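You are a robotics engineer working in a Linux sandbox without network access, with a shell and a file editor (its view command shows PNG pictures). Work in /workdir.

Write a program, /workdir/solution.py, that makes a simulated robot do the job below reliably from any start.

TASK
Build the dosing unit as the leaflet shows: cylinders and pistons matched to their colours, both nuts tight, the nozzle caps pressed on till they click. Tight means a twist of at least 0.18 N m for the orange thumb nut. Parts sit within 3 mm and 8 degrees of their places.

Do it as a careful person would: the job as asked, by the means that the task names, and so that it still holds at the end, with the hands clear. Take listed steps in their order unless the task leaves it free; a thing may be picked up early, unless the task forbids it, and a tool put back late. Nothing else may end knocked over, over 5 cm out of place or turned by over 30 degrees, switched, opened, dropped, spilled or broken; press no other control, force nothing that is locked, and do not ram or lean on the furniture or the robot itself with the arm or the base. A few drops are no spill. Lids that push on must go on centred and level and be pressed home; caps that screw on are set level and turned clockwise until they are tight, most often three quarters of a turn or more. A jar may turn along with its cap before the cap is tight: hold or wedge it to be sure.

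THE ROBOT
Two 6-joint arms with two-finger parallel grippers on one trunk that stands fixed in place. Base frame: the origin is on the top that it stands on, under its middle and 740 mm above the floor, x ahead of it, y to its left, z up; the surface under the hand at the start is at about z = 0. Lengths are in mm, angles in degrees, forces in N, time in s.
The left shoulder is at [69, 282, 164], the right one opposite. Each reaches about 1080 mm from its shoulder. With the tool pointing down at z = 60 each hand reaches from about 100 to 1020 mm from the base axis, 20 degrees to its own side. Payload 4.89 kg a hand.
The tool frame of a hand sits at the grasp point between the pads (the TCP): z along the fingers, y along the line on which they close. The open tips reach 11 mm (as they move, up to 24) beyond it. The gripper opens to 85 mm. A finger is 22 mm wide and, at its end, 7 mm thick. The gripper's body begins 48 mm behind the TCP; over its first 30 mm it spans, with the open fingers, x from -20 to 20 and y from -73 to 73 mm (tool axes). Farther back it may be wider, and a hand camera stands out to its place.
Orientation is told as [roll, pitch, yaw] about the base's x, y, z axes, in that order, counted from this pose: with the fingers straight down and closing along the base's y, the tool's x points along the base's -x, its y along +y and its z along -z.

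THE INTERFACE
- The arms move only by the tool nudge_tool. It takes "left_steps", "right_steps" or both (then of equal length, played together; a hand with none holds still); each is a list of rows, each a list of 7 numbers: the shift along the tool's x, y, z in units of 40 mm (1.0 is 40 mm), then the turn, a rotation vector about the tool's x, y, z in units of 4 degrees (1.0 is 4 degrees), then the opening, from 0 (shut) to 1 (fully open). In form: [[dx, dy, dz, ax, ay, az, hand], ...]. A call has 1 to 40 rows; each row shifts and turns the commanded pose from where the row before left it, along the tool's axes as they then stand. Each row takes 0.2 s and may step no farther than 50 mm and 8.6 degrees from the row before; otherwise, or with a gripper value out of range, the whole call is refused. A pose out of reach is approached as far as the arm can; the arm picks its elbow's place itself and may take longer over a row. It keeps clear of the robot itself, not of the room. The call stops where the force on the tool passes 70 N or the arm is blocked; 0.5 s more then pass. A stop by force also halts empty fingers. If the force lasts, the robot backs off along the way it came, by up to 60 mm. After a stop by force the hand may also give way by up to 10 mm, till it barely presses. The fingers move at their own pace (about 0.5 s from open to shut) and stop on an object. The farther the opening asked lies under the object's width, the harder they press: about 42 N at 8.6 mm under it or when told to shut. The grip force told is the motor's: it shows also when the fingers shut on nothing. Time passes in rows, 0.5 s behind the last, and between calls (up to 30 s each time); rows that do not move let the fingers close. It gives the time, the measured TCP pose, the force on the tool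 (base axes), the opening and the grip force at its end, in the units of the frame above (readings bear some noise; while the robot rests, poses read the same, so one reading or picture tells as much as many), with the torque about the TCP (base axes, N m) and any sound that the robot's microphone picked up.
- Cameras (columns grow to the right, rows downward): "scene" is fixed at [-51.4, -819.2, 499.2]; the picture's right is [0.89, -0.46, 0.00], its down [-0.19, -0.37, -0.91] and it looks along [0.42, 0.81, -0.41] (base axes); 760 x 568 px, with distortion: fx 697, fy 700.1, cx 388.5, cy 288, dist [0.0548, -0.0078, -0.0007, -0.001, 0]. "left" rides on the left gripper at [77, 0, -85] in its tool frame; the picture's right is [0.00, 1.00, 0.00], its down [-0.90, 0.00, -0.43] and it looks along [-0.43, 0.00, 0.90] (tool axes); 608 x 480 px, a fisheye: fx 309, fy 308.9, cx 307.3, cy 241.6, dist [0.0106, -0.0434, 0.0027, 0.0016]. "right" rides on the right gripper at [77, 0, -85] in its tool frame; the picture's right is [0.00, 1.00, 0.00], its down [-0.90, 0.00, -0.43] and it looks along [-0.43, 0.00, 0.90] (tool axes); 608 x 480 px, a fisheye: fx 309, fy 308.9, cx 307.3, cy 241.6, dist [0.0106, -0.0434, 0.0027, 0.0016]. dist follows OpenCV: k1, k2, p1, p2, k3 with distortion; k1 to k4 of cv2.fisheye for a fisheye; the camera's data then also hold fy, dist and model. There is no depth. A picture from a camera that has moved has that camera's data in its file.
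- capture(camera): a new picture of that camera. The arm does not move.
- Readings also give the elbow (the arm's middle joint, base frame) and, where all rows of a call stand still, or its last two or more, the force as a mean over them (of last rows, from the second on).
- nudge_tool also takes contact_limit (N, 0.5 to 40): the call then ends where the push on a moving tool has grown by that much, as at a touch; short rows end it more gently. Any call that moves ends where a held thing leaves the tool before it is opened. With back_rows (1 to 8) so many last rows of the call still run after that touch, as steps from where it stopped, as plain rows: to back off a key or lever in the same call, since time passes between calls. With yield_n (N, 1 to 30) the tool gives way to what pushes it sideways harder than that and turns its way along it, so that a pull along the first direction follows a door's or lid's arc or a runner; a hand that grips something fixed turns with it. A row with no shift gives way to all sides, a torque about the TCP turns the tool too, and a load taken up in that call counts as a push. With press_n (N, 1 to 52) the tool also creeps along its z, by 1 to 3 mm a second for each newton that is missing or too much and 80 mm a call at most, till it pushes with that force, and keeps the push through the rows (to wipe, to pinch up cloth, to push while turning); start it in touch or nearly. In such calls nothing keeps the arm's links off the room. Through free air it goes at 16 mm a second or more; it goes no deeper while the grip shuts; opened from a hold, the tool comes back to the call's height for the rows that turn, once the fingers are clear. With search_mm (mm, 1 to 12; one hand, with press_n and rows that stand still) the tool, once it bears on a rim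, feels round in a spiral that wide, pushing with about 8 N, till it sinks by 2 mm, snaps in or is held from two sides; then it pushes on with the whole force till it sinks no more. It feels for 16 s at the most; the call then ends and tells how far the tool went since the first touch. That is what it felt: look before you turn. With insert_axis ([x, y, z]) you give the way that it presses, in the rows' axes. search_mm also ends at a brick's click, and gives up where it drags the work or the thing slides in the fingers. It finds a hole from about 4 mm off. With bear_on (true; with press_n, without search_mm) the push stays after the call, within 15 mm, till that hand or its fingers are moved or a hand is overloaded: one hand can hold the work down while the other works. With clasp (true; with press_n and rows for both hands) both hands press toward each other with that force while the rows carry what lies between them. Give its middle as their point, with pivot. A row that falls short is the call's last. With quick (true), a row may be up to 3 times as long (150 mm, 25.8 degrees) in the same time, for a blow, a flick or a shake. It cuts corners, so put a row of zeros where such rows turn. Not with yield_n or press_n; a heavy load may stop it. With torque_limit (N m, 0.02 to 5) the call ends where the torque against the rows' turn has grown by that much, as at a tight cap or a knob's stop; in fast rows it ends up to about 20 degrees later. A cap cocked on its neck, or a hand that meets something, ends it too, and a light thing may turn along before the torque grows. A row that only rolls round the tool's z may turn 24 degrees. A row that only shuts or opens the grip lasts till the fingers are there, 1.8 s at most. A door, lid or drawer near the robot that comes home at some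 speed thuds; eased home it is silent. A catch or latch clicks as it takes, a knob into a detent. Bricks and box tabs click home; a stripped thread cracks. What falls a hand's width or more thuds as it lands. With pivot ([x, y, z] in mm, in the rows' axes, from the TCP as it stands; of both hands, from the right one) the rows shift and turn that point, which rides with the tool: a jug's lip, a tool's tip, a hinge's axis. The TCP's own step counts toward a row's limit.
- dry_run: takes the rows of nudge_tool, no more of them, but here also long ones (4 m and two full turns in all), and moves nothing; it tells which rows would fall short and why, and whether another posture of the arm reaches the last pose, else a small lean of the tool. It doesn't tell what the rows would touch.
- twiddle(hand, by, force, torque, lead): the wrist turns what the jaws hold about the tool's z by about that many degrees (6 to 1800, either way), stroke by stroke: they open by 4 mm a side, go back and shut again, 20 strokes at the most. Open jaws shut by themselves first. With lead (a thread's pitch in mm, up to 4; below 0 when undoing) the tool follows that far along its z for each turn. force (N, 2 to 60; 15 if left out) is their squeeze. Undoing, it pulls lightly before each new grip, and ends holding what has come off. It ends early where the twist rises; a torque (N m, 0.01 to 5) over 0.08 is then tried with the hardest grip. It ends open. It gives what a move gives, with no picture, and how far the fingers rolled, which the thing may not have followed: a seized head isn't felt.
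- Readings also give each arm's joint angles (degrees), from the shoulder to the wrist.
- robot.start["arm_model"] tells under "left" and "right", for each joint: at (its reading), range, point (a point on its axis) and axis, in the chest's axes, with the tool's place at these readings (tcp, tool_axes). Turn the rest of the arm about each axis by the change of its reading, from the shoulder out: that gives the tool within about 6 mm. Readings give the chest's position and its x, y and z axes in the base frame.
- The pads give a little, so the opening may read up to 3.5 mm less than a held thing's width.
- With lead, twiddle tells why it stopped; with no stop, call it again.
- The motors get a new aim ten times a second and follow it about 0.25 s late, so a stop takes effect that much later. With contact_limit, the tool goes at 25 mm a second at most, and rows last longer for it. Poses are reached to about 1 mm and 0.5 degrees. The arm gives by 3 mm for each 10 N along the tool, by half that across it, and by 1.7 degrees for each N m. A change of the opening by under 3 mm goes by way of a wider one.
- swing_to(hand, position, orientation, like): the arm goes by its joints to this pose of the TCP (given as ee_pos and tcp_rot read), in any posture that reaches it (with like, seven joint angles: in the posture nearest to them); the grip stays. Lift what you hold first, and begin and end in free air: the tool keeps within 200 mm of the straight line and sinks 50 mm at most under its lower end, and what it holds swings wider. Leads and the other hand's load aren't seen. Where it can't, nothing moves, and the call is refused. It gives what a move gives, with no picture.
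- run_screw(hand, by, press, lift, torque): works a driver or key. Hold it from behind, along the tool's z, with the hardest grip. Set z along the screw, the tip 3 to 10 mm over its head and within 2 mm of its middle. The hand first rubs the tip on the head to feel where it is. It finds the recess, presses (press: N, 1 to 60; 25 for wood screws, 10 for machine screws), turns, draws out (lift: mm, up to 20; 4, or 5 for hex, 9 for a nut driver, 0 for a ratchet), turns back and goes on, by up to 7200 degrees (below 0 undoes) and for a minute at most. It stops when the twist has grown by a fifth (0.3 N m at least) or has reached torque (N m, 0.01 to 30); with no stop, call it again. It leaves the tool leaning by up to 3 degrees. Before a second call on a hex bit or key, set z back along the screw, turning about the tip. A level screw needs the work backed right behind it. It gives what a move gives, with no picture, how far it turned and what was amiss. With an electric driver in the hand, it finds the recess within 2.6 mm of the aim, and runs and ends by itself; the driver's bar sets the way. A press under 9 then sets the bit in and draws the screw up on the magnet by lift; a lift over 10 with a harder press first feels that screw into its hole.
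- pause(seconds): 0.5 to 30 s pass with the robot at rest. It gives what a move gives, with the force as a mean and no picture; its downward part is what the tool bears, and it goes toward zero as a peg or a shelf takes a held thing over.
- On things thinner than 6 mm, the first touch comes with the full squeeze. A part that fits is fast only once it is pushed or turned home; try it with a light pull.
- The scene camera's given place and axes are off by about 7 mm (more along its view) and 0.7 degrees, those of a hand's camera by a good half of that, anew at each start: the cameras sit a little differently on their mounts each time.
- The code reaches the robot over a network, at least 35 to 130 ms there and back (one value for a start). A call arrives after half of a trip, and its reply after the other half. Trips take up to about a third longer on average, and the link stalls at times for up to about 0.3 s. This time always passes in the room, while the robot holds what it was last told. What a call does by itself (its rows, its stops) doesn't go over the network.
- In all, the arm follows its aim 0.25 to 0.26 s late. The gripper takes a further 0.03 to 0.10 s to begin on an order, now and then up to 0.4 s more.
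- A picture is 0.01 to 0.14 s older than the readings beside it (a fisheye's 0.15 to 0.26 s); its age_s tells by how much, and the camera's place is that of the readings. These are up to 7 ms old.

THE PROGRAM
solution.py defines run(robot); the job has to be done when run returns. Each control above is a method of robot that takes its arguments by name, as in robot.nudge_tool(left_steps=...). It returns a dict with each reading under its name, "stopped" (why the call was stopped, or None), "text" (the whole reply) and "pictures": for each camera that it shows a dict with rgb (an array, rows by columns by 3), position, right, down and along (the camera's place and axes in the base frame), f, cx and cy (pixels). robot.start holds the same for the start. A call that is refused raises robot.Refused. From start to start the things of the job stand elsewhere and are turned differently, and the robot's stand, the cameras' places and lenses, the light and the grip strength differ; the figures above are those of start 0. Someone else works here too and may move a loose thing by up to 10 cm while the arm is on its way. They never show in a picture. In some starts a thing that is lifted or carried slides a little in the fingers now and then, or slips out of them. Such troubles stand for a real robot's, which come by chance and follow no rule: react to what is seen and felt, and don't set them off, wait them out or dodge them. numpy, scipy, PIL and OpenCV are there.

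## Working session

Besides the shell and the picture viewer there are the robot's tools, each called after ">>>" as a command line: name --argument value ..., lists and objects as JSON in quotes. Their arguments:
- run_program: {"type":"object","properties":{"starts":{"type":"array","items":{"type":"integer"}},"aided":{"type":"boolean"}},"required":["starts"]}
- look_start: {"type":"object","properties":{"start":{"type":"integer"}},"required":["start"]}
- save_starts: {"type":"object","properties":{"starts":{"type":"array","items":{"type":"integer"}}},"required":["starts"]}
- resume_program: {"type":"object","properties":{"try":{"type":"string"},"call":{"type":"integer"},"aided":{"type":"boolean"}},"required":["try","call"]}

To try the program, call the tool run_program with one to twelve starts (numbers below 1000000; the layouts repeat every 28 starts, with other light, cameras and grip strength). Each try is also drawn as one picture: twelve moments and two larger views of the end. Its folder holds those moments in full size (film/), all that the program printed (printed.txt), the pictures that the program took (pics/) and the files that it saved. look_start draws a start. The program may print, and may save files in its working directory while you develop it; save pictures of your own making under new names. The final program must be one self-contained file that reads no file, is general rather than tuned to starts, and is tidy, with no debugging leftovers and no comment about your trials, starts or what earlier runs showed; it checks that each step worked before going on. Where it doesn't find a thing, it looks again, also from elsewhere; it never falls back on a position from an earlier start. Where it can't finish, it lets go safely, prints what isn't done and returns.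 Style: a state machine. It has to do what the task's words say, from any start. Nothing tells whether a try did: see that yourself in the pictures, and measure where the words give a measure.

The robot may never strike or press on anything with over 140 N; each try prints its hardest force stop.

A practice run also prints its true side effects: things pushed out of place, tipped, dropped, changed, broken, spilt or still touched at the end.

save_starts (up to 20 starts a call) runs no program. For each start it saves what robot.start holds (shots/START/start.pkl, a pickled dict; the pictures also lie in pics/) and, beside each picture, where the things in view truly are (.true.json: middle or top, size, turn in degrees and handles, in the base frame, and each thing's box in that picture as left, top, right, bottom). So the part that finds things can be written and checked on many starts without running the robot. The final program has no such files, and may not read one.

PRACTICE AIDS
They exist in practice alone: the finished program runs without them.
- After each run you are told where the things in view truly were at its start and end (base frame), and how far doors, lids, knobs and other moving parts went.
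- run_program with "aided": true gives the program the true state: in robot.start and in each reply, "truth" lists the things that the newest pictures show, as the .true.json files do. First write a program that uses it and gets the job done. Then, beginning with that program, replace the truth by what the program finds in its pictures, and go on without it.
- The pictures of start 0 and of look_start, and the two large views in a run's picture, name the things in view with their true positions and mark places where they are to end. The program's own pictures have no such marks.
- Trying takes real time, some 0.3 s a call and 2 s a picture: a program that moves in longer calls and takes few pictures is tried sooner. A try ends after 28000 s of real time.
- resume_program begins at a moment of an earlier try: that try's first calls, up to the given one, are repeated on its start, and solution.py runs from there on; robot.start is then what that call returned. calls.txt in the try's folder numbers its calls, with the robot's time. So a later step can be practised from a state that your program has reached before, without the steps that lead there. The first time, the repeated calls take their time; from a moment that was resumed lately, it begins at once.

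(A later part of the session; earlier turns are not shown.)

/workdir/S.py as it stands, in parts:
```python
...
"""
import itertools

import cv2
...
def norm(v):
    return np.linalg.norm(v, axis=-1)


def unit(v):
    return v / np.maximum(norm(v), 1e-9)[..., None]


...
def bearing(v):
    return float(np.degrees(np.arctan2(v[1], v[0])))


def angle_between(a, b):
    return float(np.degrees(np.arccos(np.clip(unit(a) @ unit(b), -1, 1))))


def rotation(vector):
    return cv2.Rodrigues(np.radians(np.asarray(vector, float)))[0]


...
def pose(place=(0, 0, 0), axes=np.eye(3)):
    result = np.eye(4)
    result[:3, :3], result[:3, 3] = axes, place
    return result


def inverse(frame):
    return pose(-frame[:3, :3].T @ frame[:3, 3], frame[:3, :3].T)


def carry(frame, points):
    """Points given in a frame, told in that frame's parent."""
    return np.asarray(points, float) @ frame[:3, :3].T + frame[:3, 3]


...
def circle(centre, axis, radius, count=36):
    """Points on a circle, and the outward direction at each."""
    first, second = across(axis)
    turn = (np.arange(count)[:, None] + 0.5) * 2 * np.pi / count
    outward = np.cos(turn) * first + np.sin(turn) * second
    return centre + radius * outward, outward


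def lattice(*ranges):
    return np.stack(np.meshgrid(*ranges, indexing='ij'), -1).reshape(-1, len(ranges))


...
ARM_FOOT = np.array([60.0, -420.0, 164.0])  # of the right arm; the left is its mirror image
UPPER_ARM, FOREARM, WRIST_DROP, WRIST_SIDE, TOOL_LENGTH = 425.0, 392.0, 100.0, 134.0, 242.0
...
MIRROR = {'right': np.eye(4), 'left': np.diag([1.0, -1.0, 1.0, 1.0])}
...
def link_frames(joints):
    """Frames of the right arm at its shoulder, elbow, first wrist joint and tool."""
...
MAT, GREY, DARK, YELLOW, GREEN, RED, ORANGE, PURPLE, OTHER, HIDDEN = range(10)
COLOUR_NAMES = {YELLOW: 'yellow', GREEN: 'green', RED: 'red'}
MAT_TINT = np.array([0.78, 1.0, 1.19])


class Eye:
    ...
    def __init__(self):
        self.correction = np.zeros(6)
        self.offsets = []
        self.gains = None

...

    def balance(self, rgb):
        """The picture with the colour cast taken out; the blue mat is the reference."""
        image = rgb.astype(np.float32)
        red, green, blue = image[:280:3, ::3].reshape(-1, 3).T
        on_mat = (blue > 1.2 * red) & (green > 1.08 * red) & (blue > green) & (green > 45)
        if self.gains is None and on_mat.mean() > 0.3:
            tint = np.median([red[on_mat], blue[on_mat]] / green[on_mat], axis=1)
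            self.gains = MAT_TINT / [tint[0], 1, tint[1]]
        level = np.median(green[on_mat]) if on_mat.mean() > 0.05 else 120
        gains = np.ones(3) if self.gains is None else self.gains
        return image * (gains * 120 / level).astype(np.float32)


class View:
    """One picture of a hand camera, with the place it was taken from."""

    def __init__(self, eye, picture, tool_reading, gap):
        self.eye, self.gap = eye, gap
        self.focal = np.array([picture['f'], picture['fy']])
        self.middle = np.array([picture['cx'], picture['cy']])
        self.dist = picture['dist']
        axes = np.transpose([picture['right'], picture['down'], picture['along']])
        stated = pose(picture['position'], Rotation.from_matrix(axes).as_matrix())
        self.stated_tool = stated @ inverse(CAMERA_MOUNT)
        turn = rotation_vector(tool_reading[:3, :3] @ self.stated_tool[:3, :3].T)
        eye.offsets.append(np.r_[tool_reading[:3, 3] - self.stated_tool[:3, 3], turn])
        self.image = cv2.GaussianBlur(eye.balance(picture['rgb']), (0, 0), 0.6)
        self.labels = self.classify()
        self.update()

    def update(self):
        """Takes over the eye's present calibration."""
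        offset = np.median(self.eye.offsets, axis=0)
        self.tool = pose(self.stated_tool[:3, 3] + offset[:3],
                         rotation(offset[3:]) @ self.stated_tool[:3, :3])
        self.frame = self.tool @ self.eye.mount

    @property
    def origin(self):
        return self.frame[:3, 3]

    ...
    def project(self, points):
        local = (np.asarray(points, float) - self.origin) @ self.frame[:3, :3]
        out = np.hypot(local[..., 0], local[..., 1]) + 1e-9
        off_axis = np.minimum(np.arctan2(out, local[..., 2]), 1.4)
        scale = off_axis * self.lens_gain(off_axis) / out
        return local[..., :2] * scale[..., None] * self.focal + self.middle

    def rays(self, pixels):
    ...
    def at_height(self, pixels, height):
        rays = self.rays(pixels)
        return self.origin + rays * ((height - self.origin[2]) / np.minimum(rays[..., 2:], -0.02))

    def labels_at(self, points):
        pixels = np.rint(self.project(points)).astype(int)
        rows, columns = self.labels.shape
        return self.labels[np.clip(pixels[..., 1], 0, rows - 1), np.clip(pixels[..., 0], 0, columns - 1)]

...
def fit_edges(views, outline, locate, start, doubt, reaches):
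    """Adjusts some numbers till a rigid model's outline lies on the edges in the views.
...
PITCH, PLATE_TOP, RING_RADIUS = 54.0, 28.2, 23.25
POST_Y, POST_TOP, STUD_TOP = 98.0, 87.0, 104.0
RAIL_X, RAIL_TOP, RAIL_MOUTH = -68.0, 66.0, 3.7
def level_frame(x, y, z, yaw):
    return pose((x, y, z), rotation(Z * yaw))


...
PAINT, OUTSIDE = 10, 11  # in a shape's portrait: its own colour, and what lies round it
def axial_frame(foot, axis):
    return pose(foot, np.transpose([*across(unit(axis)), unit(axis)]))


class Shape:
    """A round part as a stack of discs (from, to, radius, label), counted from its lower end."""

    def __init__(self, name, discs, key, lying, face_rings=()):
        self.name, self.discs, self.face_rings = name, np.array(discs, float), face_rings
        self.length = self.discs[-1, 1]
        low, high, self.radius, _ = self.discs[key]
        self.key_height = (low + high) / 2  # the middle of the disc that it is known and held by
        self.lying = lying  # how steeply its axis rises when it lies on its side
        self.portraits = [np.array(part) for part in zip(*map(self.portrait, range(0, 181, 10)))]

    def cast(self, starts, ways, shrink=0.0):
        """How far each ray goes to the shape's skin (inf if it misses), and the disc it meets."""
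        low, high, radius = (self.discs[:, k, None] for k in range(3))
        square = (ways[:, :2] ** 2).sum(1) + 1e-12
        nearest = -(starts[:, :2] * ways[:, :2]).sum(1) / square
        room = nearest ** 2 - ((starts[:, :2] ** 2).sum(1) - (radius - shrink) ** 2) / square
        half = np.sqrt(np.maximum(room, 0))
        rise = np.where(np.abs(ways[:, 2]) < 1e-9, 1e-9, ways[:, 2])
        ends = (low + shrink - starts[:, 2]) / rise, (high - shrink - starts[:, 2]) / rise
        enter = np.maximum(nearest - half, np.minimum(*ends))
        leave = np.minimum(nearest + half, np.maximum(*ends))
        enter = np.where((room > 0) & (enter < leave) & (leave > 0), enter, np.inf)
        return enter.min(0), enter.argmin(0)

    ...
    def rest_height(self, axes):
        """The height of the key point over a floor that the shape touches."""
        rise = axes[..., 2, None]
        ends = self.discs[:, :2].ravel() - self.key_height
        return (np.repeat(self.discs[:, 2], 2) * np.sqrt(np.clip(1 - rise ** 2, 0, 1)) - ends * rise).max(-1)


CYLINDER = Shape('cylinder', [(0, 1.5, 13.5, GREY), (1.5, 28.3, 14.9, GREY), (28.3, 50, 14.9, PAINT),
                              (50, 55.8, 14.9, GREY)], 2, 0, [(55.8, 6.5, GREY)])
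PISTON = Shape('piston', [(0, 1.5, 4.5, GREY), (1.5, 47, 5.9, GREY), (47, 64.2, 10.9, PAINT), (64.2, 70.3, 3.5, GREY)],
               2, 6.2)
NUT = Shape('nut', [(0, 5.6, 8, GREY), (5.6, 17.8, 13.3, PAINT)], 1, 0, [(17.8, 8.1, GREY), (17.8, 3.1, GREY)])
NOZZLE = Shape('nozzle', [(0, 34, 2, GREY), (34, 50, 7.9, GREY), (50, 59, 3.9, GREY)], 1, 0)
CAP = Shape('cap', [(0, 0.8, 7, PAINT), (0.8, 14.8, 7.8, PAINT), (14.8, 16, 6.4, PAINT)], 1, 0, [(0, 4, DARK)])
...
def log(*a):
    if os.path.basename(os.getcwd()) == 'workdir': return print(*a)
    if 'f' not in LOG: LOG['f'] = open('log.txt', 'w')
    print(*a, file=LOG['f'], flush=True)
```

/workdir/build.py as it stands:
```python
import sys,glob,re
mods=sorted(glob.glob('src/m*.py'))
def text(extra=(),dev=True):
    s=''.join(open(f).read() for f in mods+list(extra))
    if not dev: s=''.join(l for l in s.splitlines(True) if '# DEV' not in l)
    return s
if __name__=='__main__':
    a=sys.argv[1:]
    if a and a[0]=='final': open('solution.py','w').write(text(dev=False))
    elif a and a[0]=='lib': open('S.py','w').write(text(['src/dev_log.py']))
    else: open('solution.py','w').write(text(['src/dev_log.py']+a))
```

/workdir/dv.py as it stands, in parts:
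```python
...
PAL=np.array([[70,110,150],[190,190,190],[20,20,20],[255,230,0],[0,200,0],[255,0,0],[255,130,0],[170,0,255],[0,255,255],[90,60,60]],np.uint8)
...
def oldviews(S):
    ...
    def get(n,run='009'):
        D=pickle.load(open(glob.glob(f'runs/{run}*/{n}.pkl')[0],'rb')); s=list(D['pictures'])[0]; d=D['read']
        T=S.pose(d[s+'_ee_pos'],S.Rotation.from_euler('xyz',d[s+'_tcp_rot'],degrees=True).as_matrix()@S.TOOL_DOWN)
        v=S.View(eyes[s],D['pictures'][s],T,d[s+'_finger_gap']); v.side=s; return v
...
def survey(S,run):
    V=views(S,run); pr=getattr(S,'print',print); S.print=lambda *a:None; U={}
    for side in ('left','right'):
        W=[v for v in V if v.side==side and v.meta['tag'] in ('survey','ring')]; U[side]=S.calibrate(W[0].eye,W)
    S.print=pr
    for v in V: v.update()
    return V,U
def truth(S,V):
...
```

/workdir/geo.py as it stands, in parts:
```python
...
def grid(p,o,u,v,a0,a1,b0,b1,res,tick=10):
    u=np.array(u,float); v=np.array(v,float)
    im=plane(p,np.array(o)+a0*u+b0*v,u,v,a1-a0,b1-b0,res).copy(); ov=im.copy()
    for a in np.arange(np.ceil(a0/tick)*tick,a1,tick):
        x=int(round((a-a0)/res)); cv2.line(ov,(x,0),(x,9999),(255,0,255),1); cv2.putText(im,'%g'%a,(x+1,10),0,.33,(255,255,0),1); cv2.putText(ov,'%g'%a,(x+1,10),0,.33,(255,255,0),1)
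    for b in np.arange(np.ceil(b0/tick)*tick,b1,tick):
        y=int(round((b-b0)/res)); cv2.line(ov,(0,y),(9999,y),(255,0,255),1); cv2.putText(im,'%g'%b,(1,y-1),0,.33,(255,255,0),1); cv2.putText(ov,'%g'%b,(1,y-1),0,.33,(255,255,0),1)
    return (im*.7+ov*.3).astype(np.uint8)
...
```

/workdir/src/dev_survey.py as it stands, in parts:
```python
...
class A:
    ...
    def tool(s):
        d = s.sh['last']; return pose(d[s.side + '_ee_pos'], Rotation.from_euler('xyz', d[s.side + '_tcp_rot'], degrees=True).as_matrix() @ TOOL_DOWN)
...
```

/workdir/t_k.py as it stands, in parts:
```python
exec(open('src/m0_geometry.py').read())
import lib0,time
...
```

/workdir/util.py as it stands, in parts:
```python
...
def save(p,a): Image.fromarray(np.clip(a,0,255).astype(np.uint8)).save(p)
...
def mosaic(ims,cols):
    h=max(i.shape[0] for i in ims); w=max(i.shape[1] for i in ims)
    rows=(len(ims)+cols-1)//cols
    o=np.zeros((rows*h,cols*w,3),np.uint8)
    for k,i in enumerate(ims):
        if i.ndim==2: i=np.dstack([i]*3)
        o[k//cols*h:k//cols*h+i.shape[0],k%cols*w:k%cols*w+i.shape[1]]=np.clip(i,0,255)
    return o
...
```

```bash
cd /workdir && python3 - <<'EOF'
s=open('src/m0_geometry.py').read()
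s=s.replace("import itertools\n","import functools\nimport itertools\n")
s+='''

def finger_reach(gap):
    """How far the fingertips reach beyond the TCP."""
    return np.sqrt(57.0 ** 2 - (gap / 2 - 6.5) ** 2) - 33.0


def beads(start, end, radius, count):
    return np.c_[np.linspace(start, end, count), np.full(count, float(radius))]


@functools.lru_cache(None)
def finger_spheres(gap):
    """The fingers and their links as spheres (x, y, z, radius) in the tool's frame."""
    pad, tip = gap / 2, finger_reach(gap)
    elbow = np.interp(gap, [0, 25, 47, 85], [58, 62, 64, 65]), np.interp(gap, [0, 25, 47, 85], [-62, -70, -75, -89])
    rows = [beads((x, pad + 0.7, tip - 0.7), (x, pad + 6.3, tip - 0.7), 0.7, 2) for x in (-10, 10)]
    for x in (-7.5, -2.5, 2.5, 7.5):
        rows.append(beads((x, pad + 3.5, tip - 3.5), (x, pad + 3.5, tip - 36), 3.6, 8))
        rows.append(beads((0.85 * x, pad + 10, tip - 8.5), (0.85 * x, pad + 10, tip - 36), 3.6, 7))
    for x in (-9, 0, 9):
        rows.append(beads((x, pad + 8, tip - 43), (x, pad + 27, tip - 48), 8, 4))
        rows.append(beads((x, pad + 27, tip - 48), (x, *elbow), 8, 7)[1:])
    for x in (-13, 0, 13):
        rows.append(beads((x, pad + 7, tip - 50), (x, 13, -78), 8, 6))
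    finger = np.concatenate(rows)
    return np.r_[finger, finger * [1, -1, 1, 1]]


PALM = np.concatenate([beads((0, -8, -68), (0, 8, -68), 22, 2), beads((0, -21, -86), (0, 21, -86), 23, 3)])
HAND_BODY = np.concatenate([
    PALM, np.c_[circle(-113 * Z, Z, 25, 8)[0], np.full(8, 17.0)],
    beads((0, 0, -138), (0, 0, -262), 46, 6),
    beads((-43, -7, -96), (-43, 7, -96), 20, 2), beads((-43, -7, -113), (-43, 7, -113), 20, 2),
    beads((77, -10, -99), (77, 10, -99), 20, 2), beads((88, -10, -94), (88, 10, -94), 20, 2),
    beads((45, 0, -121), (60, 0, -114), 12, 2)])
LINKS = (np.concatenate([beads((0, 60, 0), (0, 150, 0), 68, 3), beads((0, 138, 60), (0, 138, 370), 56, 7),
                         beads((0, -10, UPPER_ARM), (0, 150, UPPER_ARM), 70, 4)]),
         beads((0, 7, 60), (0, 7, FOREARM - 40), 50, 8),
         np.concatenate([beads((0, -20, 0), (0, WRIST_SIDE, 0), 52, 5),
                         beads((-20, WRIST_SIDE, 0), (WRIST_DROP, WRIST_SIDE, 0), 52, 4)]))


def carry_spheres(frame, spheres):
    return np.c_[carry(frame, spheres[:, :3]), spheres[:, 3]]


def link_spheres(side, joints):
    """An arm from its shoulder to its wrist as spheres in the base frame, shoulder first."""
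    return np.concatenate([carry_spheres(MIRROR[side] @ frame, link) for frame, link in zip(link_frames(joints), LINKS)])
'''
open('src/m0_geometry.py','w').write(s)
s=open('src/m1_camera.py').read()
i=s.index("    def balance"); j=s.index("class View")
s=s[:i]+'''    def balance(self, rgb):
        """The picture with colour cast and exposure taken out; the blue mat is the reference."""
        sample = rgb[:280:3, ::3].reshape(-1, 3).astype(float) + 1
        sample = sample[(sample[:, 1] > 40) & (sample.max(1) < 254)]
        tints = np.log(sample / sample[:, 1:2])
        if self.mat_tint is None:
            counts, reds, blues = np.histogram2d(tints[:, 0], tints[:, 2], 80, [(-1, 1), (-1, 1)])
            counts = ndimage.gaussian_filter(counts, 1)
            peaks = np.argwhere((counts == ndimage.maximum_filter(counts, 5)) & (counts > 0.3 * counts.max()))
            red, blue = max(peaks, key=lambda peak: peak[1] - peak[0])
            self.mat_tint = np.median(tints[norm(tints - [reds[red], 0, blues[blue]]) < 0.1], axis=0)
        on_mat = norm(tints - self.mat_tint) < 0.1
        level = np.median(sample[on_mat, 1]) if on_mat.mean() > 0.05 else 120
        return rgb * (MAT_TINT / np.exp(self.mat_tint) * 120 / level).astype(np.float32)


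'''+s[j:]
s=s.replace("self.gains = None","self.mat_tint = None")
i=s.index("    def labels_at")
s=s[:i]+'''    def labels_at(self, points, labels=None):
        """The label that each point shows with; HIDDEN if a finger is in the way."""
        pixels = np.rint(self.project(points)).astype(int)
        rows, columns = self.labels.shape
        where = np.clip(pixels[..., 1], 0, rows - 1), np.clip(pixels[..., 0], 0, columns - 1)
        beside = np.abs((points - self.tool[:3, 3]) @ self.tool[:3, 1]) > self.gap / 2 + 1
        return np.where(self.fingers[where] & beside, HIDDEN, (self.labels if labels is None else labels)[where])

    def cover(self, spheres):
        """The pixels that some spheres cover."""
        mask = np.zeros(self.labels.shape, np.uint8)
        sizes = self.focal[0] * np.arcsin(np.minimum(spheres[:, 3] / norm(spheres[:, :3] - self.origin), 0.9))
        for pixel, size in zip(self.project(spheres[:, :3]), sizes):
            cv2.circle(mask, (int(round(pixel[0])), int(round(pixel[1]))), int(size + 2.5), 1, -1)
        return mask > 0

    def classify(self):
        """Gives each pixel the label of its colour."""
        hue, saturation, value = cv2.split(cv2.cvtColor(self.image, cv2.COLOR_RGB2HSV))
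        labels = np.full(hue.shape, GREY, np.uint8)
        labels[value < 55] = DARK
        labels[(hue > 190) & (hue < 232) & (saturation > 0.19) & (value > 35)] = MAT
        labels[(hue > 190) & (hue < 232) & (saturation > 0.58) & (value > 35)] = OTHER
        vivid = (saturation > 0.3) & (value > 28)
        for label, low, high in ((RED, 0, 9), (ORANGE, 9, 33), (YELLOW, 33, 70), (GREEN, 90, 175),
                                 (PURPLE, 236, 305), (RED, 330, 361)):
            labels[vivid & (hue >= low) & (hue < high)] = label
        rows, columns = np.indices(labels.shape)
        labels[(np.hypot(columns - self.middle[0], rows - self.middle[1]) > IMAGE_CIRCLE) | (rows > PALM_ROW)] = HIDDEN
        labels[[0, -1]] = labels[:, [0, -1]] = HIDDEN
        return labels
'''
s=s.replace("""        self.frame = self.tool @ self.eye.mount

""","""        self.frame = self.tool @ self.eye.mount
        self.fingers = self.cover(carry_spheres(self.tool, finger_spheres(round(self.gap))))

""")
s=s.replace("MAT_TINT = np.array([0.78, 1.0, 1.19])\n","MAT_TINT = np.array([0.78, 1.0, 1.19])\nIMAGE_CIRCLE, PALM_ROW = 308, 410  # pixels: beyond these a picture shows nothing of the room\n")
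open('src/m1_camera.py','w').write(s)
EOF
python3 build.py lib; cat > t_m.py <<'EOF'
import S
from S import *
from dv import *
V,U=survey(S,'012_start2827'); get=oldviews(S); ims=[]
def lab(v):
    L=PAL[v.labels].astype(float); L[v.fingers]=L[v.fingers]*.5+[127,0,127]; return L
for v in (V[13],V[17],get('pisg_t')): ims.append(lab(v))
import geo
def G(v,o,a,b,*r):
    p=dict(position=v.origin,right=v.frame[:3,0],down=v.frame[:3,1],along=v.frame[:3,2],f=v.focal[0],fy=v.focal[1],cx=v.middle[0],cy=v.middle[1],dist=v.dist,rgb=(v.image*1.8).clip(0,255).astype(np.uint8))
    return geo.grid(p,o,a,b,*r,.5,20)
for v in (V[4],V[14]): ims.append(G(v,[0,0,100],X,-Y,-150,150,-120,120)); print(v.origin)
v=get('g08','007'); print(v.origin); ims.append(G(v,[0,0,0],Y,-Z,-150,150,-220,20))
save('v/a.png',mosaic(ims,3))
EOF
python3 t_m.py
```

```text
6 [  -1.18    3.66    3.48    0.1     0.36   -0.15  425.01 -110.07    0.08    0.08] 0.13488871384158485
6 [  -4.22   -0.04    2.3    -0.04    0.28    0.04  424.82 -109.97   -0.01    0.16] 0.1544638811016834
[247.759  82.914 417.381]
[243.509 -85.036 415.26 ]
[249.315 -60.645 324.802]
```

View /workdir/v/a.png

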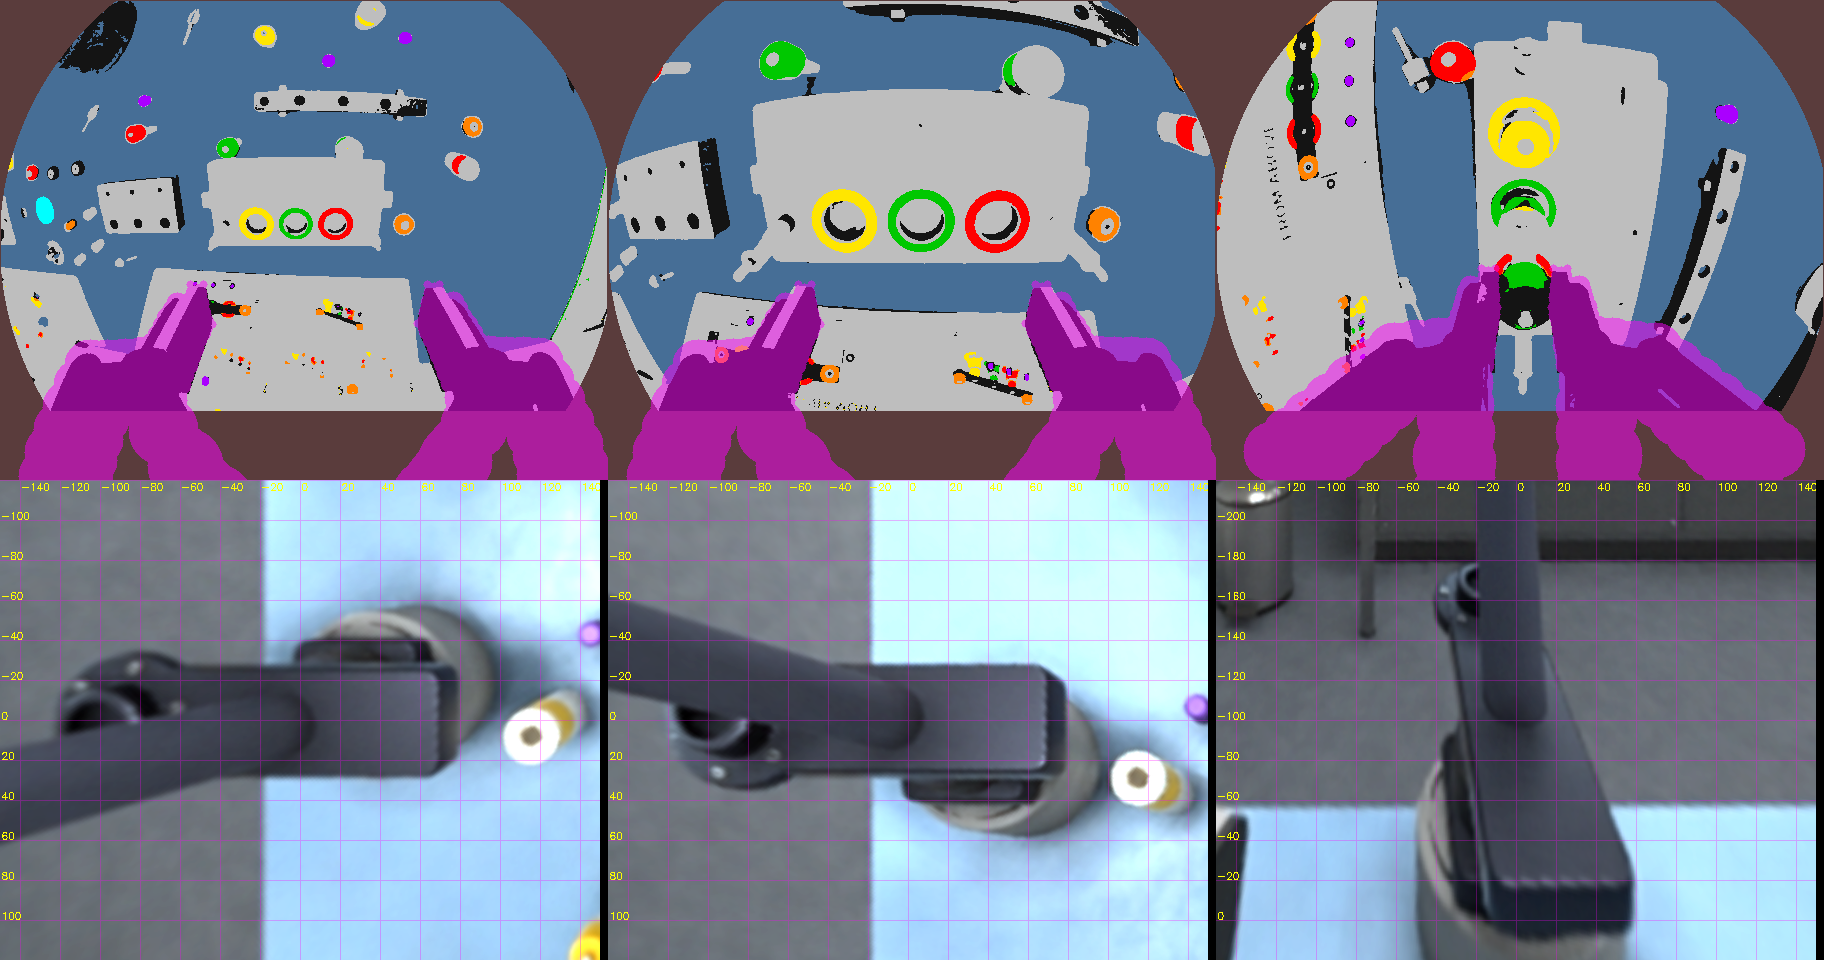

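```bash
cd /workdir && python3 - <<'EOF'
s=open('src/m3_shapes.py').read()
s=s.replace('''class Shape:
    """A round part as a stack of discs (from, to, radius, label), counted from its lower end."""

    def __init__(self, name, discs, key, lying, face_rings=()):
        self.name, self.discs, self.face_rings = name, np.array(discs, float), face_rings
''','''def box(frame, low, high):
    """A solid: its frame at its middle, its half sizes, and whether it is round."""
    low, high = np.array(low, float), np.array(high, float)
    return frame @ pose((low + high) / 2), (high - low) / 2, False


def pillar(frame, x, y, low, high, radius):
    return frame @ pose((x, y, (low + high) / 2)), np.array([radius, radius, (high - low) / 2]), True


class Solids:
    """Boxes and cylinders to keep clear of."""

    def __init__(self, solids):
        frames, self.halves, self.round = (np.array(column) for column in zip(*solids))
        self.middles, self.axes = frames[:, None, :3, 3], frames[:, :3, :3]

    def distances(self, points, which=slice(None)):
        local = np.abs((points - self.middles[which]) @ self.axes[which])
        is_round = self.round[which, None]
        local[..., 0] = np.where(is_round, np.hypot(local[..., 0], local[..., 1]), local[..., 0])
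        beyond = local - self.halves[which, None]
        beyond[..., 1] = np.where(is_round, -1e3, beyond[..., 1])
        return np.sqrt((np.maximum(beyond, 0) ** 2).sum(-1)) + np.minimum(beyond.max(-1), 0)

    def clearance(self, spheres, enough=20.0):
        """The smallest gap between some spheres and the solids, up to a gap that is enough."""
        middle = spheres[:, :3].mean(0)
        size = (norm(spheres[:, :3] - middle) + spheres[:, 3]).max()
        near = self.distances(middle[None])[:, 0] < size + enough
        return min(enough, (self.distances(spheres[:, :3], near) - spheres[:, 3]).min()) if near.any() else enough

    def hide(self, point, eye):
        """Whether a solid stands between a point and an eye."""
        line = point + unit(eye - point) * np.arange(6, norm(eye - point) - 10, 7)[:, None]
        return self.distances(line).min() < 0


class Shape:
    """A round part as a stack of discs (from, to, radius, label), counted from its lower end."""

    def __init__(self, name, discs, key, lying, face_rings=()):
        self.name, self.discs, self.face_rings = name, np.array(discs, float), face_rings
''')
s=s.replace('''    def cast(self, starts''','''        self.spheres = np.concatenate([beads(Z * (low + inset), Z * (high - inset), 1.25 * radius, 4)
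                                       for low, high, radius, _ in self.discs if high - low > 2
                                       for inset in [min(0.7 * radius, (high - low) / 2)]])

    def solids(self, frame):
        return [pillar(frame, 0, 0, low, high, radius) for low, high, radius, _ in self.discs if high - low > 2]

    def cast(self, starts''').replace("range(0, 181, 10)))]\n\n        self.spheres","range(0, 181, 10)))]\n        self.spheres")
s+='''

class BarShape:
    """The drive bar: it lies along its frame's y, with its underside at z = 0."""

    name, half_length, radius, length, key_height = 'bar', 112.0, 13.0, 8.0, 4.0
    holes = [(-POST_Y, 4.2), (-PITCH, 6.0), (0.0, 6.0), (PITCH, 6.0), (POST_Y, 4.2)]
    spheres = np.concatenate([beads((x, -107, 4), (x, 107, 4), 7, 23) for x in (-7, 7)])

    def solids(self, frame):
        return [box(frame, (-self.radius, -self.half_length, 0), (self.radius, self.half_length, self.length))]

    def outline(self, view, frame):
        eye = carry(inverse(frame), view.origin)
        points, tangents = [], []
        for outward, along, half, span in ((X, Y, self.radius, 105), (Y, X, self.half_length, 9)):
            steps = np.linspace(-span, span, max(12, span // 3))[:, None]
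            for side in (outward, -outward):
                height = 0.3 if eye @ side > half else self.length - 0.3
                points.append(side * half + steps * along + height * Z)
                tangents.append(np.tile(along, (len(steps), 1)))
        for y, radius in self.holes:
            rim, outward = circle(np.array([0, y, self.length]), Z, radius, 16)
            points.append(rim)
            tangents.append(np.cross(Z, outward))
        return np.concatenate(points), np.concatenate(tangents)


BAR = BarShape()


class Part:
    """A part of the unit. Its frame is None while nobody knows where it is."""

    def __init__(self, shape, colour, frame=None):
        self.shape, self.colour, self.frame = shape, colour, frame
        self.seated = False

    @property
    def axis(self):
        return self.frame[:3, 2]

    @property
    def key(self):
        return carry(self.frame, Z * self.shape.key_height)

    @property
    def solids(self):
        return [] if self.frame is None else self.shape.solids(self.frame)
'''
open('src/m3_shapes.py','w').write(s)
EOF
cat > src/m4_finding.py <<'EOF'


# ---------------------------------------------------------------- finding parts in pictures

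BULK = OTHER  # grey that belongs to something too broad to be a nozzle
GOOD_MATCH = 0.5


def agreement(colour):
    """How well each label seen (columns) bears out each label expected (rows)."""
    table = np.full((12, 10), -0.8)
    table[PAINT, [GREY, DARK, BULK, MAT]] = -0.3, 0.0, -0.3, -1
    table[GREY, [GREY, DARK, BULK, MAT]] = 1, 0.4, 0, -0.8
    table[DARK, [GREY, DARK, BULK]] = 0.5, 1, 0.5
    table[OUTSIDE] = 0.3
    table[OUTSIDE, MAT] = 1
    if colour == GREY:
        table[OUTSIDE, GREY] = -0.3
    else:
        table[[PAINT, GREY, DARK, OUTSIDE], colour] = 1, 0, 0, -1
    table[:, HIDDEN] = 0
    return table


def slim_labels(view):
    """A view's labels, with broad grey or dark areas marked as bulk."""
    if view.slim is None:
        grey = np.isin(view.labels, (GREY, DARK))
        rows, columns = np.indices(grey.shape)[:, ::8, ::8]
        ranges = norm(view.at_height(np.dstack([columns, rows]), 12) - view.origin)
        pixels_per_mm = cv2.resize(view.focal[0] / ranges, grey.shape[::-1])
        view.girth = ndimage.distance_transform_edt(grey) / pixels_per_mm
        bulk = ndimage.distance_transform_edt(view.girth < 11) / pixels_per_mm < 12
        view.slim = np.where(grey & bulk, BULK, view.labels)
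    return view.slim


def match(shape, colour, view, keys, axes):
    """How well a view shows a shape with its key point and axis at each of some guesses, up to 1."""
    toward = unit(view.origin - keys)
    rise = (toward * axes).sum(1)
    which = np.rint(np.degrees(np.arccos(np.clip(rise, -1, 1))) / 10).astype(int)
    front = unit(toward - rise[:, None] * axes + 1e-6)
    points = keys[:, None] + shape.portraits[0][which] @ np.stack([front, np.cross(axes, front), axes], 1)
    seen = view.labels_at(points, slim_labels(view) if colour == GREY else None)
    expected = shape.portraits[1][which]
    marks, shown = agreement(colour)[expected, seen], seen != HIDDEN

    def mean(chosen):
        return (marks * chosen).sum(1) / np.maximum((shown & chosen).sum(1), 0.6 * chosen.sum(1) + 0.01)

    inside = mean(expected != OUTSIDE)
    painted = np.where((expected == PAINT).sum(1) > 5, mean(expected == PAINT), inside)
    return 0.35 * inside + 0.3 * np.minimum(inside, painted) + 0.35 * mean(expected == OUTSIDE)


def witnesses(views, point, screens, most=6):
    """The nearest views that show a point."""
    found = []
    for view in sorted(views, key=lambda view: norm(view.origin - point)):
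        if (len(found) < most and unit(view.origin - point)[2] > 0.4
                and (view.labels_at(circle(point, Z, 10, 6)[0]) != HIDDEN).all()
                and not screens.hide(point, view.origin)):
            found.append(view)
    return found


def joint_match(shape, colour, views, keys, axes):
    marks = np.sort([match(shape, colour, view, keys, axes) for view in views], axis=0)
    return marks[len(views) // 3:].mean(0)


def seeds(view, colour):
    """Pixels where a part of this colour may be."""
    if colour == GREY:
        slim = slim_labels(view)
        mask = (slim != BULK) & (view.girth > 4) & (view.girth == ndimage.maximum_filter(view.girth, 11))
        least = 1
    else:
        mask, least = view.labels == colour, 15
    _, _, stats, middles = cv2.connectedComponentsWithStats((mask & ~view.fingers).astype(np.uint8))
    return middles[1:][stats[1:, cv2.CC_STAT_AREA] >= least]


def slanted(turn, rise):
    turn, rise = np.radians(np.broadcast_arrays(turn, rise))
    return np.stack([np.cos(turn) * np.cos(rise), np.sin(turn) * np.cos(rise), np.sin(rise)], -1)


def attitudes(shape):
    """The ways that a shape may rest, as turn and rise of its axis: upright, upside down, lying, leaning."""
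    lying = lattice(np.arange(0, 360, 15.0), [shape.lying])
    if shape.length < 30:
        return np.r_[[[0, 90], [0, -90]], lying]
    return np.r_[[[0, 90], [0, -90]], lying, lattice(np.arange(0, 360, 30.0), [-65, -40, -20, 25, 45, 65])]


def is_steady(shape, rise):
    return np.isin(rise, (90, -90, shape.lying))


def guess_at(shape, colour, view, pixel, views, world):
    """The best guess at a part near a pixel: its match, key point, turn and rise."""
    ways = np.repeat(attitudes(shape), 3, axis=0)
    axes = slanted(*ways.T)
    heights = shape.rest_height(axes) + world.floor_at(view.at_height(pixel, PLATE_TOP + shape.radius))
    keys = view.at_height(pixel, heights[:, None])
    keys += unit((keys - view.origin) * [1, 1, 0]) * np.resize([0, 0.35, 0.8], len(keys))[:, None] * shape.radius
    bias = np.where(ways[:, 1] == 90, 0.04, np.where(is_steady(shape, ways[:, 1]), 0, -0.08))
    marks = match(shape, colour, view, keys, axes) + bias
    random, best = np.random.default_rng(0), (-1, None, 0, 0)
    leaders = [max(np.flatnonzero(ways[:, 1] == rise), key=marks.__getitem__) for rise in np.unique(ways[:, 1])]
    for index in sorted(leaders, key=lambda index: -marks[index])[:4]:
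        key, (turn, rise) = keys[index], ways[index]
        if marks[index] < 0.2 or not world.has_room(key):
            continue
        shown = witnesses(views, key + shape.radius * Z, world.screens)
        if not shown or joint_match(shape, colour, shown, key[None], axes[index, None])[0] < 0.05:
            continue
        floor = key[2] - shape.rest_height(axes[index])
        for spread in (3, 2, 1.2, 0.7):
            noise = spread * random.normal(size=(60, 4))
            noise[0] = 0
            turns, rises = turn + 3 * noise[:, 2], rise + 3 * noise[:, 3] * ~is_steady(shape, rise)
            trials = np.c_[key[:2] + noise[:, :2], floor + shape.rest_height(slanted(turns, rises))]
            trial_marks = joint_match(shape, colour, shown, trials, slanted(turns, rises)) + bias[index]
            pick = trial_marks.argmax()
            key, turn, rise = trials[pick], turns[pick], rises[pick]
        if trial_marks[pick] > best[0]:
            best = trial_marks[pick], key, turn, rise
    return best


def resting_frame(shape, key, turn, rise):
    axis = slanted(turn, rise)
    return axial_frame(key - axis * shape.key_height, axis)


def search(shape, colour, views, world):
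    """All places where the views show such a part, best first, as match and frame."""
    found = []
    for view in views:
        for pixel in seeds(view, colour):
            ray = view.rays(pixel)
            if ray[2] > -0.45 or any(norm(np.cross(key - view.origin, ray)) < shape.radius + 2 for _, key, _, _ in found):
                continue
            if world.has_room(view.at_height(pixel, shape.radius)) or shape.length > 30:
                guess = guess_at(shape, colour, view, pixel, views, world)
                if guess[0] > GOOD_MATCH - 0.1:
                    found.append(guess)
    return [(mark, resting_frame(shape, *place)) for mark, *place in sorted(found, key=lambda guess: -guess[0])]


def search_bar(views, world):
    """Where the views show the bar: a dark strip with the mat along both sides."""
    xs, ys = np.arange(-40, 720, 3.0), np.arange(-600, 600, 3.0)
    cells = lattice(xs, ys, [18.0])
    dark, mat, count = np.zeros((3, len(cells)), np.float32)
    for view in views:
        sombre = np.isin(view.labels, (GREY, DARK)) & (view.image.max(2) < 100)
        seen = view.labels_at(cells, np.where(sombre, DARK, np.where(view.labels == DARK, GREY, view.labels)))
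        good = (seen != HIDDEN) & (norm(cells[:, :2] - view.origin[:2]) < 0.9 * view.origin[2])
        dark += good & (seen == DARK)
        mat += good & (seen == MAT)
        count += good
    dark, mat = ((votes / np.maximum(count, 1)).reshape(len(xs), len(ys)) for votes in (dark, mat))
    grid, best = 3.0 * np.mgrid[-43:44, -43:44].transpose(1, 2, 0), (-1, None)
    for yaw in np.arange(-90, 90, 2.5):
        side, along = np.abs(grid @ rotation(Z * yaw)[:2, :2]).transpose(2, 0, 1)
        inside = (side < BAR.radius - 1) & (along < BAR.half_length)
        beside = (side > BAR.radius + 4) & (side < BAR.radius + 10) & (along < BAR.half_length)
        ends = (side < BAR.radius) & (along > BAR.half_length + 3) & (along < BAR.half_length + 12)
        marks = (cv2.filter2D(dark, -1, 0.65 * inside / inside.sum() - 0.1 * ends / ends.sum())
                 + cv2.filter2D(mat, -1, 0.35 * beside / beside.sum() - 0.5 * inside / inside.sum()))
        if marks.max() > best[0]:
            best = marks.max(), level_frame(*cells[marks.argmax(), :2], 12, yaw)
    return [best] if best[0] > GOOD_MATCH else []


def refine(part, views, reaches=(4, 2, 1.5)):
    """Fits a part's frame to the edges in some views; gives the share of its outline that was found."""
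    shape, key = part.shape, part.key
    turn, rise = bearing(part.axis), round(90 - angle_between(part.axis, Z), 1)
    if shape is BAR:
        old, doubt = part.frame, [5, 5, 2, 3, 1, 0.3]

        def locate(numbers):
            return old @ pose(numbers[:3], rotation(numbers[[4, 5, 3]]))
    else:
        floor = key[2] - shape.rest_height(part.axis)
        doubt = [5, 5, 10, 0.001 if is_steady(shape, rise) else 8]

        def locate(numbers):
            way = turn + numbers[2], rise + numbers[3] * ~is_steady(shape, rise)
            return resting_frame(shape, np.r_[key[:2] + numbers[:2], floor + shape.rest_height(slanted(*way))], *way)

    numbers, share = fit_edges(views, shape.outline, locate, np.zeros(len(doubt)), doubt, reaches)
    part.frame = locate(numbers)
    return share
EOF
cat > src/m5_world.py <<'EOF'


# ---------------------------------------------------------------- what stands on the table

ORIGIN = np.eye(4)
TABLE = box(ORIGIN, (-2000, -2000, -200), (2000, 2000, 0))
TRUNK = [pillar(ORIGIN, 0, 0, 0, 52, 50), box(ORIGIN, (-36, -36, 40), (36, 36, 86)),
         box(ORIGIN, (-125, -28, 76), (71, 28, 102)), pillar(pose((-5, 0, 90), rotation(-Y * 14)), 0, 0, 0, 900, 24),
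         *(pillar(ORIGIN, ARM_FOOT[0], y, 0, top, radius) for y in (ARM_FOOT[1], -ARM_FOOT[1])
           for top, radius in ((25, 77), (235, 63)))]
LEAFLET_WIDTH, LEAFLET_HEIGHT, LEAFLET_LEAN = 420.0, 265.0, 28.0


def base_solids(frame):
    return [box(frame, (-88, -115, 0), (32, 115, PLATE_TOP)), box(frame, (-41, -138, 0), (-15, 138, 7)),
            box(frame, (-78, -96, PLATE_TOP), (-58, 96, RAIL_TOP)),
            *(pillar(frame, 0, y, 0, top, radius) for y in (-POST_Y, POST_Y)
              for top, radius in ((POST_TOP, 7), (STUD_TOP, 3.2)))]


class MatMap:
    """Where the views see the mat past a point: nothing can stand there."""

    STEP = 3.0

    def __init__(self, views):
        self.views = views
        self.xs, self.ys = np.arange(90, 850, self.STEP), np.arange(-760, 620, self.STEP)
        self.cells = lattice(self.xs, self.ys, [0.0]).reshape(len(self.xs), len(self.ys), 3)
        self.free, self.seen = self.look(self.cells)

    def look(self, points):
        free, seen = np.zeros((2, *points.shape[:-1]), int)
        for view in self.views:
            labels = view.labels_at(points)
            good = (labels != HIDDEN) & (unit(view.origin - points)[..., 2] > 0.5)
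            free += good & (labels == MAT)
            seen += good
        return free > seen // 5, seen > 0

    def wall(self):
        """The x at which the table ends."""
        ends = np.where(ndimage.binary_opening(self.free, iterations=2), self.cells[..., 0], 0).max(0)
        return np.percentile(ends[np.abs(self.ys) < 450], 80)

    def leaflet(self, base):
        """The frame at the middle of the leaflet's foot, somewhere behind the base; None if there is none."""
        inside = lattice([5, 15, 40], np.linspace(-205, 205, 22), [0])
        outside = np.r_[lattice([-12, -4], np.linspace(-205, 205, 22), [0]), lattice([5, 20, 40], [-226, -216, 216, 226], [0])]
        best = 0.55, None
        places = carry(base, lattice(np.arange(45, 200, 3.0), np.arange(-150, 151, 6.0), [0]))
        for yaw in np.arange(-15, 15.1, 1.0):
            axes = base[:3, :3] @ rotation(Z * yaw)
            shares = []
            for points in (outside, inside):
                index = (places[:, None] + points @ axes.T - self.cells[0, 0]) / self.STEP + 0.5
                shares.append(self.free[index[..., 0].astype(int).clip(0, len(self.xs) - 1),
                                        index[..., 1].astype(int).clip(0, len(self.ys) - 1)].mean(1))
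            marks = shares[0] - shares[1]
            if marks.max() > best[0]:
                best = marks.max(), pose(places[marks.argmax()], axes)
        return best[1]

    def strangers(self, known):
        """Boxes round whatever else covers the mat, about as high as it is."""
        covered = self.seen & ~self.free
        covered[covered] = known.distances(self.cells[covered] + 4 * Z).min(0) > 9
        patches, count = ndimage.label(ndimage.binary_opening(covered, np.ones((3, 3))))
        solids = []
        for number in range(1, count + 1):
            cells = self.cells[patches == number]
            middle, size, yaw = cv2.minAreaRect(cells[:, :2].astype(np.float32))
            heights = np.arange(20, 290, 5.0)
            sample = cells[::1 + len(cells) // 150]
            filled = 1 - self.look(sample + heights[:, None, None] * Z)[0].mean(1)
            top = heights[np.argmax(np.r_[filled[:-1] < 0.7, True])]
            half = np.array(size) / 2 + self.STEP
            solids.append(box(level_frame(*middle, 0, yaw), (*-half, 0), (*half, top)))
        return solids


class World:
    """All that is known of the table: the base, the parts, and things to keep clear of."""

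    def __init__(self, base, views):
        self.base, self.parts, self.strangers = base, [], []
        self.mat = MatMap(views)
        self.wall = self.mat.wall()
        self.fixtures = TRUNK + base_solids(base) + [box(ORIGIN, (self.wall, -2000, 0), (2000, 2000, 2000))]
        self.leaflet = self.mat.leaflet(base)
        if self.leaflet is not None:
            half, slope = LEAFLET_WIDTH / 2 + 5, LEAFLET_HEIGHT / np.cos(np.radians(LEAFLET_LEAN))
            self.fixtures += [box(self.leaflet @ pose(-X, rotation(Y * LEAFLET_LEAN)), (0, -half, 0), (90, half, slope + 8)),
                              box(self.leaflet, (15, -half, 0), (260, half, 12))]
        self.screens = Solids(self.fixtures)

    def add_strangers(self):
        known = Solids(self.fixtures + [solid for part in self.parts for solid in self.shadow(part)])
        self.strangers = self.mat.strangers(known)

    @staticmethod
    def shadow(part):
        """A part's solids, with the mat that it may hide."""
        if part.frame is None:
            return []
        if part.shape is BAR:
            return [box(part.frame, (-20, -BAR.half_length, -15), (20, BAR.half_length, 8))]
        return [pillar(ORIGIN, x, y, 0, z, radius) for x, y, z, radius in carry_spheres(part.frame, part.shape.spheres)]

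    def floor_at(self, point):
        """The height of what a part at this place would rest on."""
        x, y, _ = carry(inverse(self.base), point)
        return PLATE_TOP if -86 < x < 30 and abs(y) < 113 else 0.0

    def has_room(self, point):
        """Whether a loose part may lie with its key point here."""
        return (point[0] > -90 and abs(point[1]) < 560 and self.screens.distances(point[None]).min() > 3)
EOF
python3 - <<'EOF'
s=open('/workdir/src/m1_camera.py').read()
s=s.replace("        self.labels = self.classify()\n","        self.labels = self.classify()\n        self.slim = self.girth = None\n")
open('/workdir/src/m1_camera.py','w').write(s)
EOF
python3 build.py lib; cat > t_f.py <<'EOF'
import S,time,sys
from S import *
from dv import *
KINDS=[(CYLINDER,c,1) for c in COLOUR_NAMES]+[(PISTON,c,1) for c in COLOUR_NAMES]+[(NUT,ORANGE,2),(CAP,PURPLE,3),(NOZZLE,GREY,3)]
for run in sorted(glob.glob('runs/'+sys.argv[1]+'*')):
    V,U=survey(S,run[5:]); T=truth(S,V); t=time.time()
    w=World(U['right'][0],V); print(run,'wall',w.wall,'leaflet',w.leaflet[:2,3],bearing(w.leaflet[:3,0]),'%.1fs'%(time.time()-t))
    for sh,c,n in KINDS:
        t=time.time(); F=search(sh,c,V,w); o=''
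        for k,(m,f) in enumerate(F[:n+2]):
            p=Part(sh,c,f); s=refine(p,witnesses(V,p.key+sh.radius*Z,w.screens)) if k<n else 0
            e=min(((norm(p.key-ft-ax*sh.key_height),angle_between(ax,p.axis)) for s2,c2,ft,ax in T if s2 is sh and c2==c))
            o+=' | %.2f %.2f e%.1f/%.0f'%(m,s,*e)+(' BAD %s'%p.key if (e[0]>2 or e[1]>6) and k<n else ' @%s'%p.key.round() if k>=n else '')
            if k<n: w.parts.append(p)
        print('  ',sh.name,c,'%.1fs'%(time.time()-t),o,'MISSING' if len(F)<n else '')
    t=time.time(); (m,f),=search_bar(V,w); p=Part(BAR,DARK,f); s=refine(p,witnesses(V,p.key+Z*8,w.screens)); w.parts.append(p)
    print('   bar %.2f %.2f'%(m,s),p.key,bearing(p.frame[:3,0]),p.axis,[(x['centre'],x['yaw']) for v in V for x in v.meta['truth'] if 'bar' in x['name']][0],'%.1fs'%(time.time()-t))
    t=time.time(); w.add_strangers(); print('   strangers %.1fs'%(time.time()-t),[(f[:2,3].round().tolist(),(2*h).round().tolist()) for f,h,_ in w.strangers])
EOF
python3 t_f.py 012_start2802;python3 t_f.py 012_start2825
```

```text
runs/012_start2802 wall 645.0 leaflet [417.87   9.75] 3.9736124351664754 0.4s
   cylinder 3 1.5s  | 0.98 0.87 e0.6/0 | 0.53 0.00 e433.1/0 @[333. -50.  67.] | 0.48 0.00 e404.3/180 @[313. -16.  45.] 
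   cylinder 4 1.3s  | 0.88 0.72 e0.1/0 | 0.50 0.00 e91.5/156 @[313.  41.  49.] | 0.49 0.00 e88.2/0 @[306.  39.  67.] 
   cylinder 5 1.7s  | 0.92 0.85 e0.6/0 | 0.56 0.00 e276.0/180 @[317. 111.  45.] | 0.52 0.00 e307.1/0 @[303.  79.  67.] 
   piston 3 1.3s  | 0.98 0.85 e1.0/0 | 0.49 0.00 e523.6/0 @[427. 353.  56.] | 0.46 0.00 e381.7/0 @[ 486. -533.   56.] 
   piston 4 1.0s  | 0.94 0.86 e0.9/0 | 0.45 0.00 e192.1/84 @[220.  41.  12.] | 0.42 0.00 e245.3/84 @[313.  30.  40.] 
   piston 5 1.5s  | 0.97 0.86 e1.2/0 | 0.54 0.00 e618.1/165 @[265. 393.  15.] | 0.48 0.00 e304.8/84 @[335.  87.  40.] 
   nut 6 0.3s  | 0.96 0.92 e0.4/0 | 0.94 0.93 e0.6/0 | 0.57 0.00 e612.4/90 @[ 329. -371.   13.] 
   cap 7 0.4s  | 1.04 0.78 e1.4/0 | 1.01 0.76 e0.7/0 | 0.87 0.55 e0.6/180 BAD [207.87  -8.57   8.2 ] 
   nozzle 1 7.0s  | 0.83 0.52 e152.9/90 BAD [ 307.21 -309.36   17.  ] | 0.79 0.49 e109.6/125 BAD [ 398.8  -373.74   14.69] | 0.77 0.75 e0.6/2 | 0.73 0.00 e94.5/44 @[ 368. -313.    8.] | 0.73 0.00 e106.7/126 @[ 395. -368.   14.] 
   bar 0.92 0.88 [166.98  99.8   15.9 ] 0.03681291485813904 [0.01 0.   1.  ] ([167.0, 100.0, 16.0], -90.0) 1.3s
   strangers 1.4s [([171.0, -624.0], [159.0, 60.0, 30.0]), ([218.0, -464.0], [33.0, 27.0, 25.0]), ([228.0, -397.0], [30.0, 24.0, 20.0]), ([228.0, -325.0], [30.0, 24.0, 20.0]), ([295.0, -671.0], [141.0, 111.0, 40.0]), ([298.0, -216.0], [135.0, 87.0, 45.0]), ([298.0, -451.0], [60.0, 57.0, 20.0]), ([297.0, -536.0], [21.0, 24.0, 20.0]), ([326.0, -373.0], [18.0, 15.0, 25.0]), ([388.0, -454.0], [54.0, 57.0, 20.0]), ([368.0, -314.0], [21.0, 15.0, 25.0]), ([372.0, 32.0], [24.0, 18.0, 20.0]), ([537.0, -586.0], [198.0, 354.0, 285.0]), ([459.0, -292.0], [12.0, 12.0, 20.0]), ([537.0, 252.0], [163.0, 25.0, 20.0])]
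runs/012_start2825 wall 744.0 leaflet [523.91   3.83] -0.03767512316320502 0.4s
   cylinder 3 1.4s  | 0.90 0.83 e0.5/0 | 0.54 0.00 e73.7/0 @[408. -34.  67.] | 0.53 0.00 e559.1/90 @[ 283. -554.   15.] 
   cylinder 4 1.1s  | 1.02 0.83 e0.3/0 | 0.49 0.00 e326.7/0 @[ 501. -106.   39.] | 0.49 0.00 e176.9/0 @[407.  40.  67.] 
   cylinder 5 1.3s  | 0.93 0.84 e0.3/0 | 0.55 0.00 e61.2/180 @[419. 110.  45.] | 0.54 0.00 e89.7/0 @[403.  80.  67.] 
   piston 3 1.3s  | 0.93 0.87 e1.0/0 | 0.55 0.00 e268.4/84 @[478. -33.  12.] | 0.48 0.00 e269.0/180 @[482. -38.  15.] 
   piston 4 1.5s  | 0.96 0.82 e0.9/0 | 0.53 0.00 e300.2/0 @[416. 197.  56.] | 0.43 0.00 e318.7/180 @[436. 217.  15.] 
   piston 5 1.6s  | 1.00 0.85 e1.1/0 | 0.53 0.00 e348.6/84 @[484. 120.  12.] | 0.44 0.00 e321.0/84 @[436.  91.  40.] 
   nut 6 0.4s  | 0.93 0.94 e0.4/0 | 0.89 0.92 e0.8/0 | 0.61 0.00 e705.8/90 @[ 429. -372.   13.] 
   cap 7 0.4s  | 1.03 0.78 e0.8/0 | 1.02 0.83 e0.8/0 | 0.73 0.59 e0.6/90 BAD [ 324.41 -232.86    7.8 ] 
   nozzle 1 8.6s  | 0.90 0.70 e0.6/1 | 0.87 0.50 e0.2/1 | 0.79 0.58 e315.2/90 BAD [ 495.86 -369.55   17.  ] | 0.78 0.00 e251.8/101 @[ 468. -313.   14.] | 0.76 0.00 e233.1/98 @[ 408. -314.   15.] 
   bar 0.90 0.90 [235.99  60.54  16.17] -15.06738685520681 [ 0. -0.  1.] ([236.0, 61.0, 16.0], -105.0) 1.3s
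   strangers 1.0s [([273.0, -624.0], [165.0, 60.0, 25.0]), ([318.0, -466.0], [36.0, 30.0, 20.0]), ([327.0, -396.0], [21.0, 24.0, 20.0]), ([328.0, -324.0], [21.0, 21.0, 20.0]), ([356.0, -88.0], [12.0, 21.0, 20.0]), ([406.0, -670.0], [144.0, 111.0, 30.0]), ([402.0, -208.0], [150.0, 84.0, 40.0]), ([372.0, -139.0], [12.0, 12.0, 95.0]), ([398.0, -451.0], [60.0, 57.0, 20.0]), ([398.0, -538.0], [24.0, 27.0, 20.0]), ([408.0, -312.0], [21.0, 18.0, 25.0]), ([428.0, -373.0], [18.0, 15.0, 30.0]), ([468.0, -314.0], [21.0, 18.0, 25.0]), ([490.0, -454.0], [54.0, 57.0, 20.0]), ([636.0, -586.0], [198.0, 354.0, 285.0])]
```

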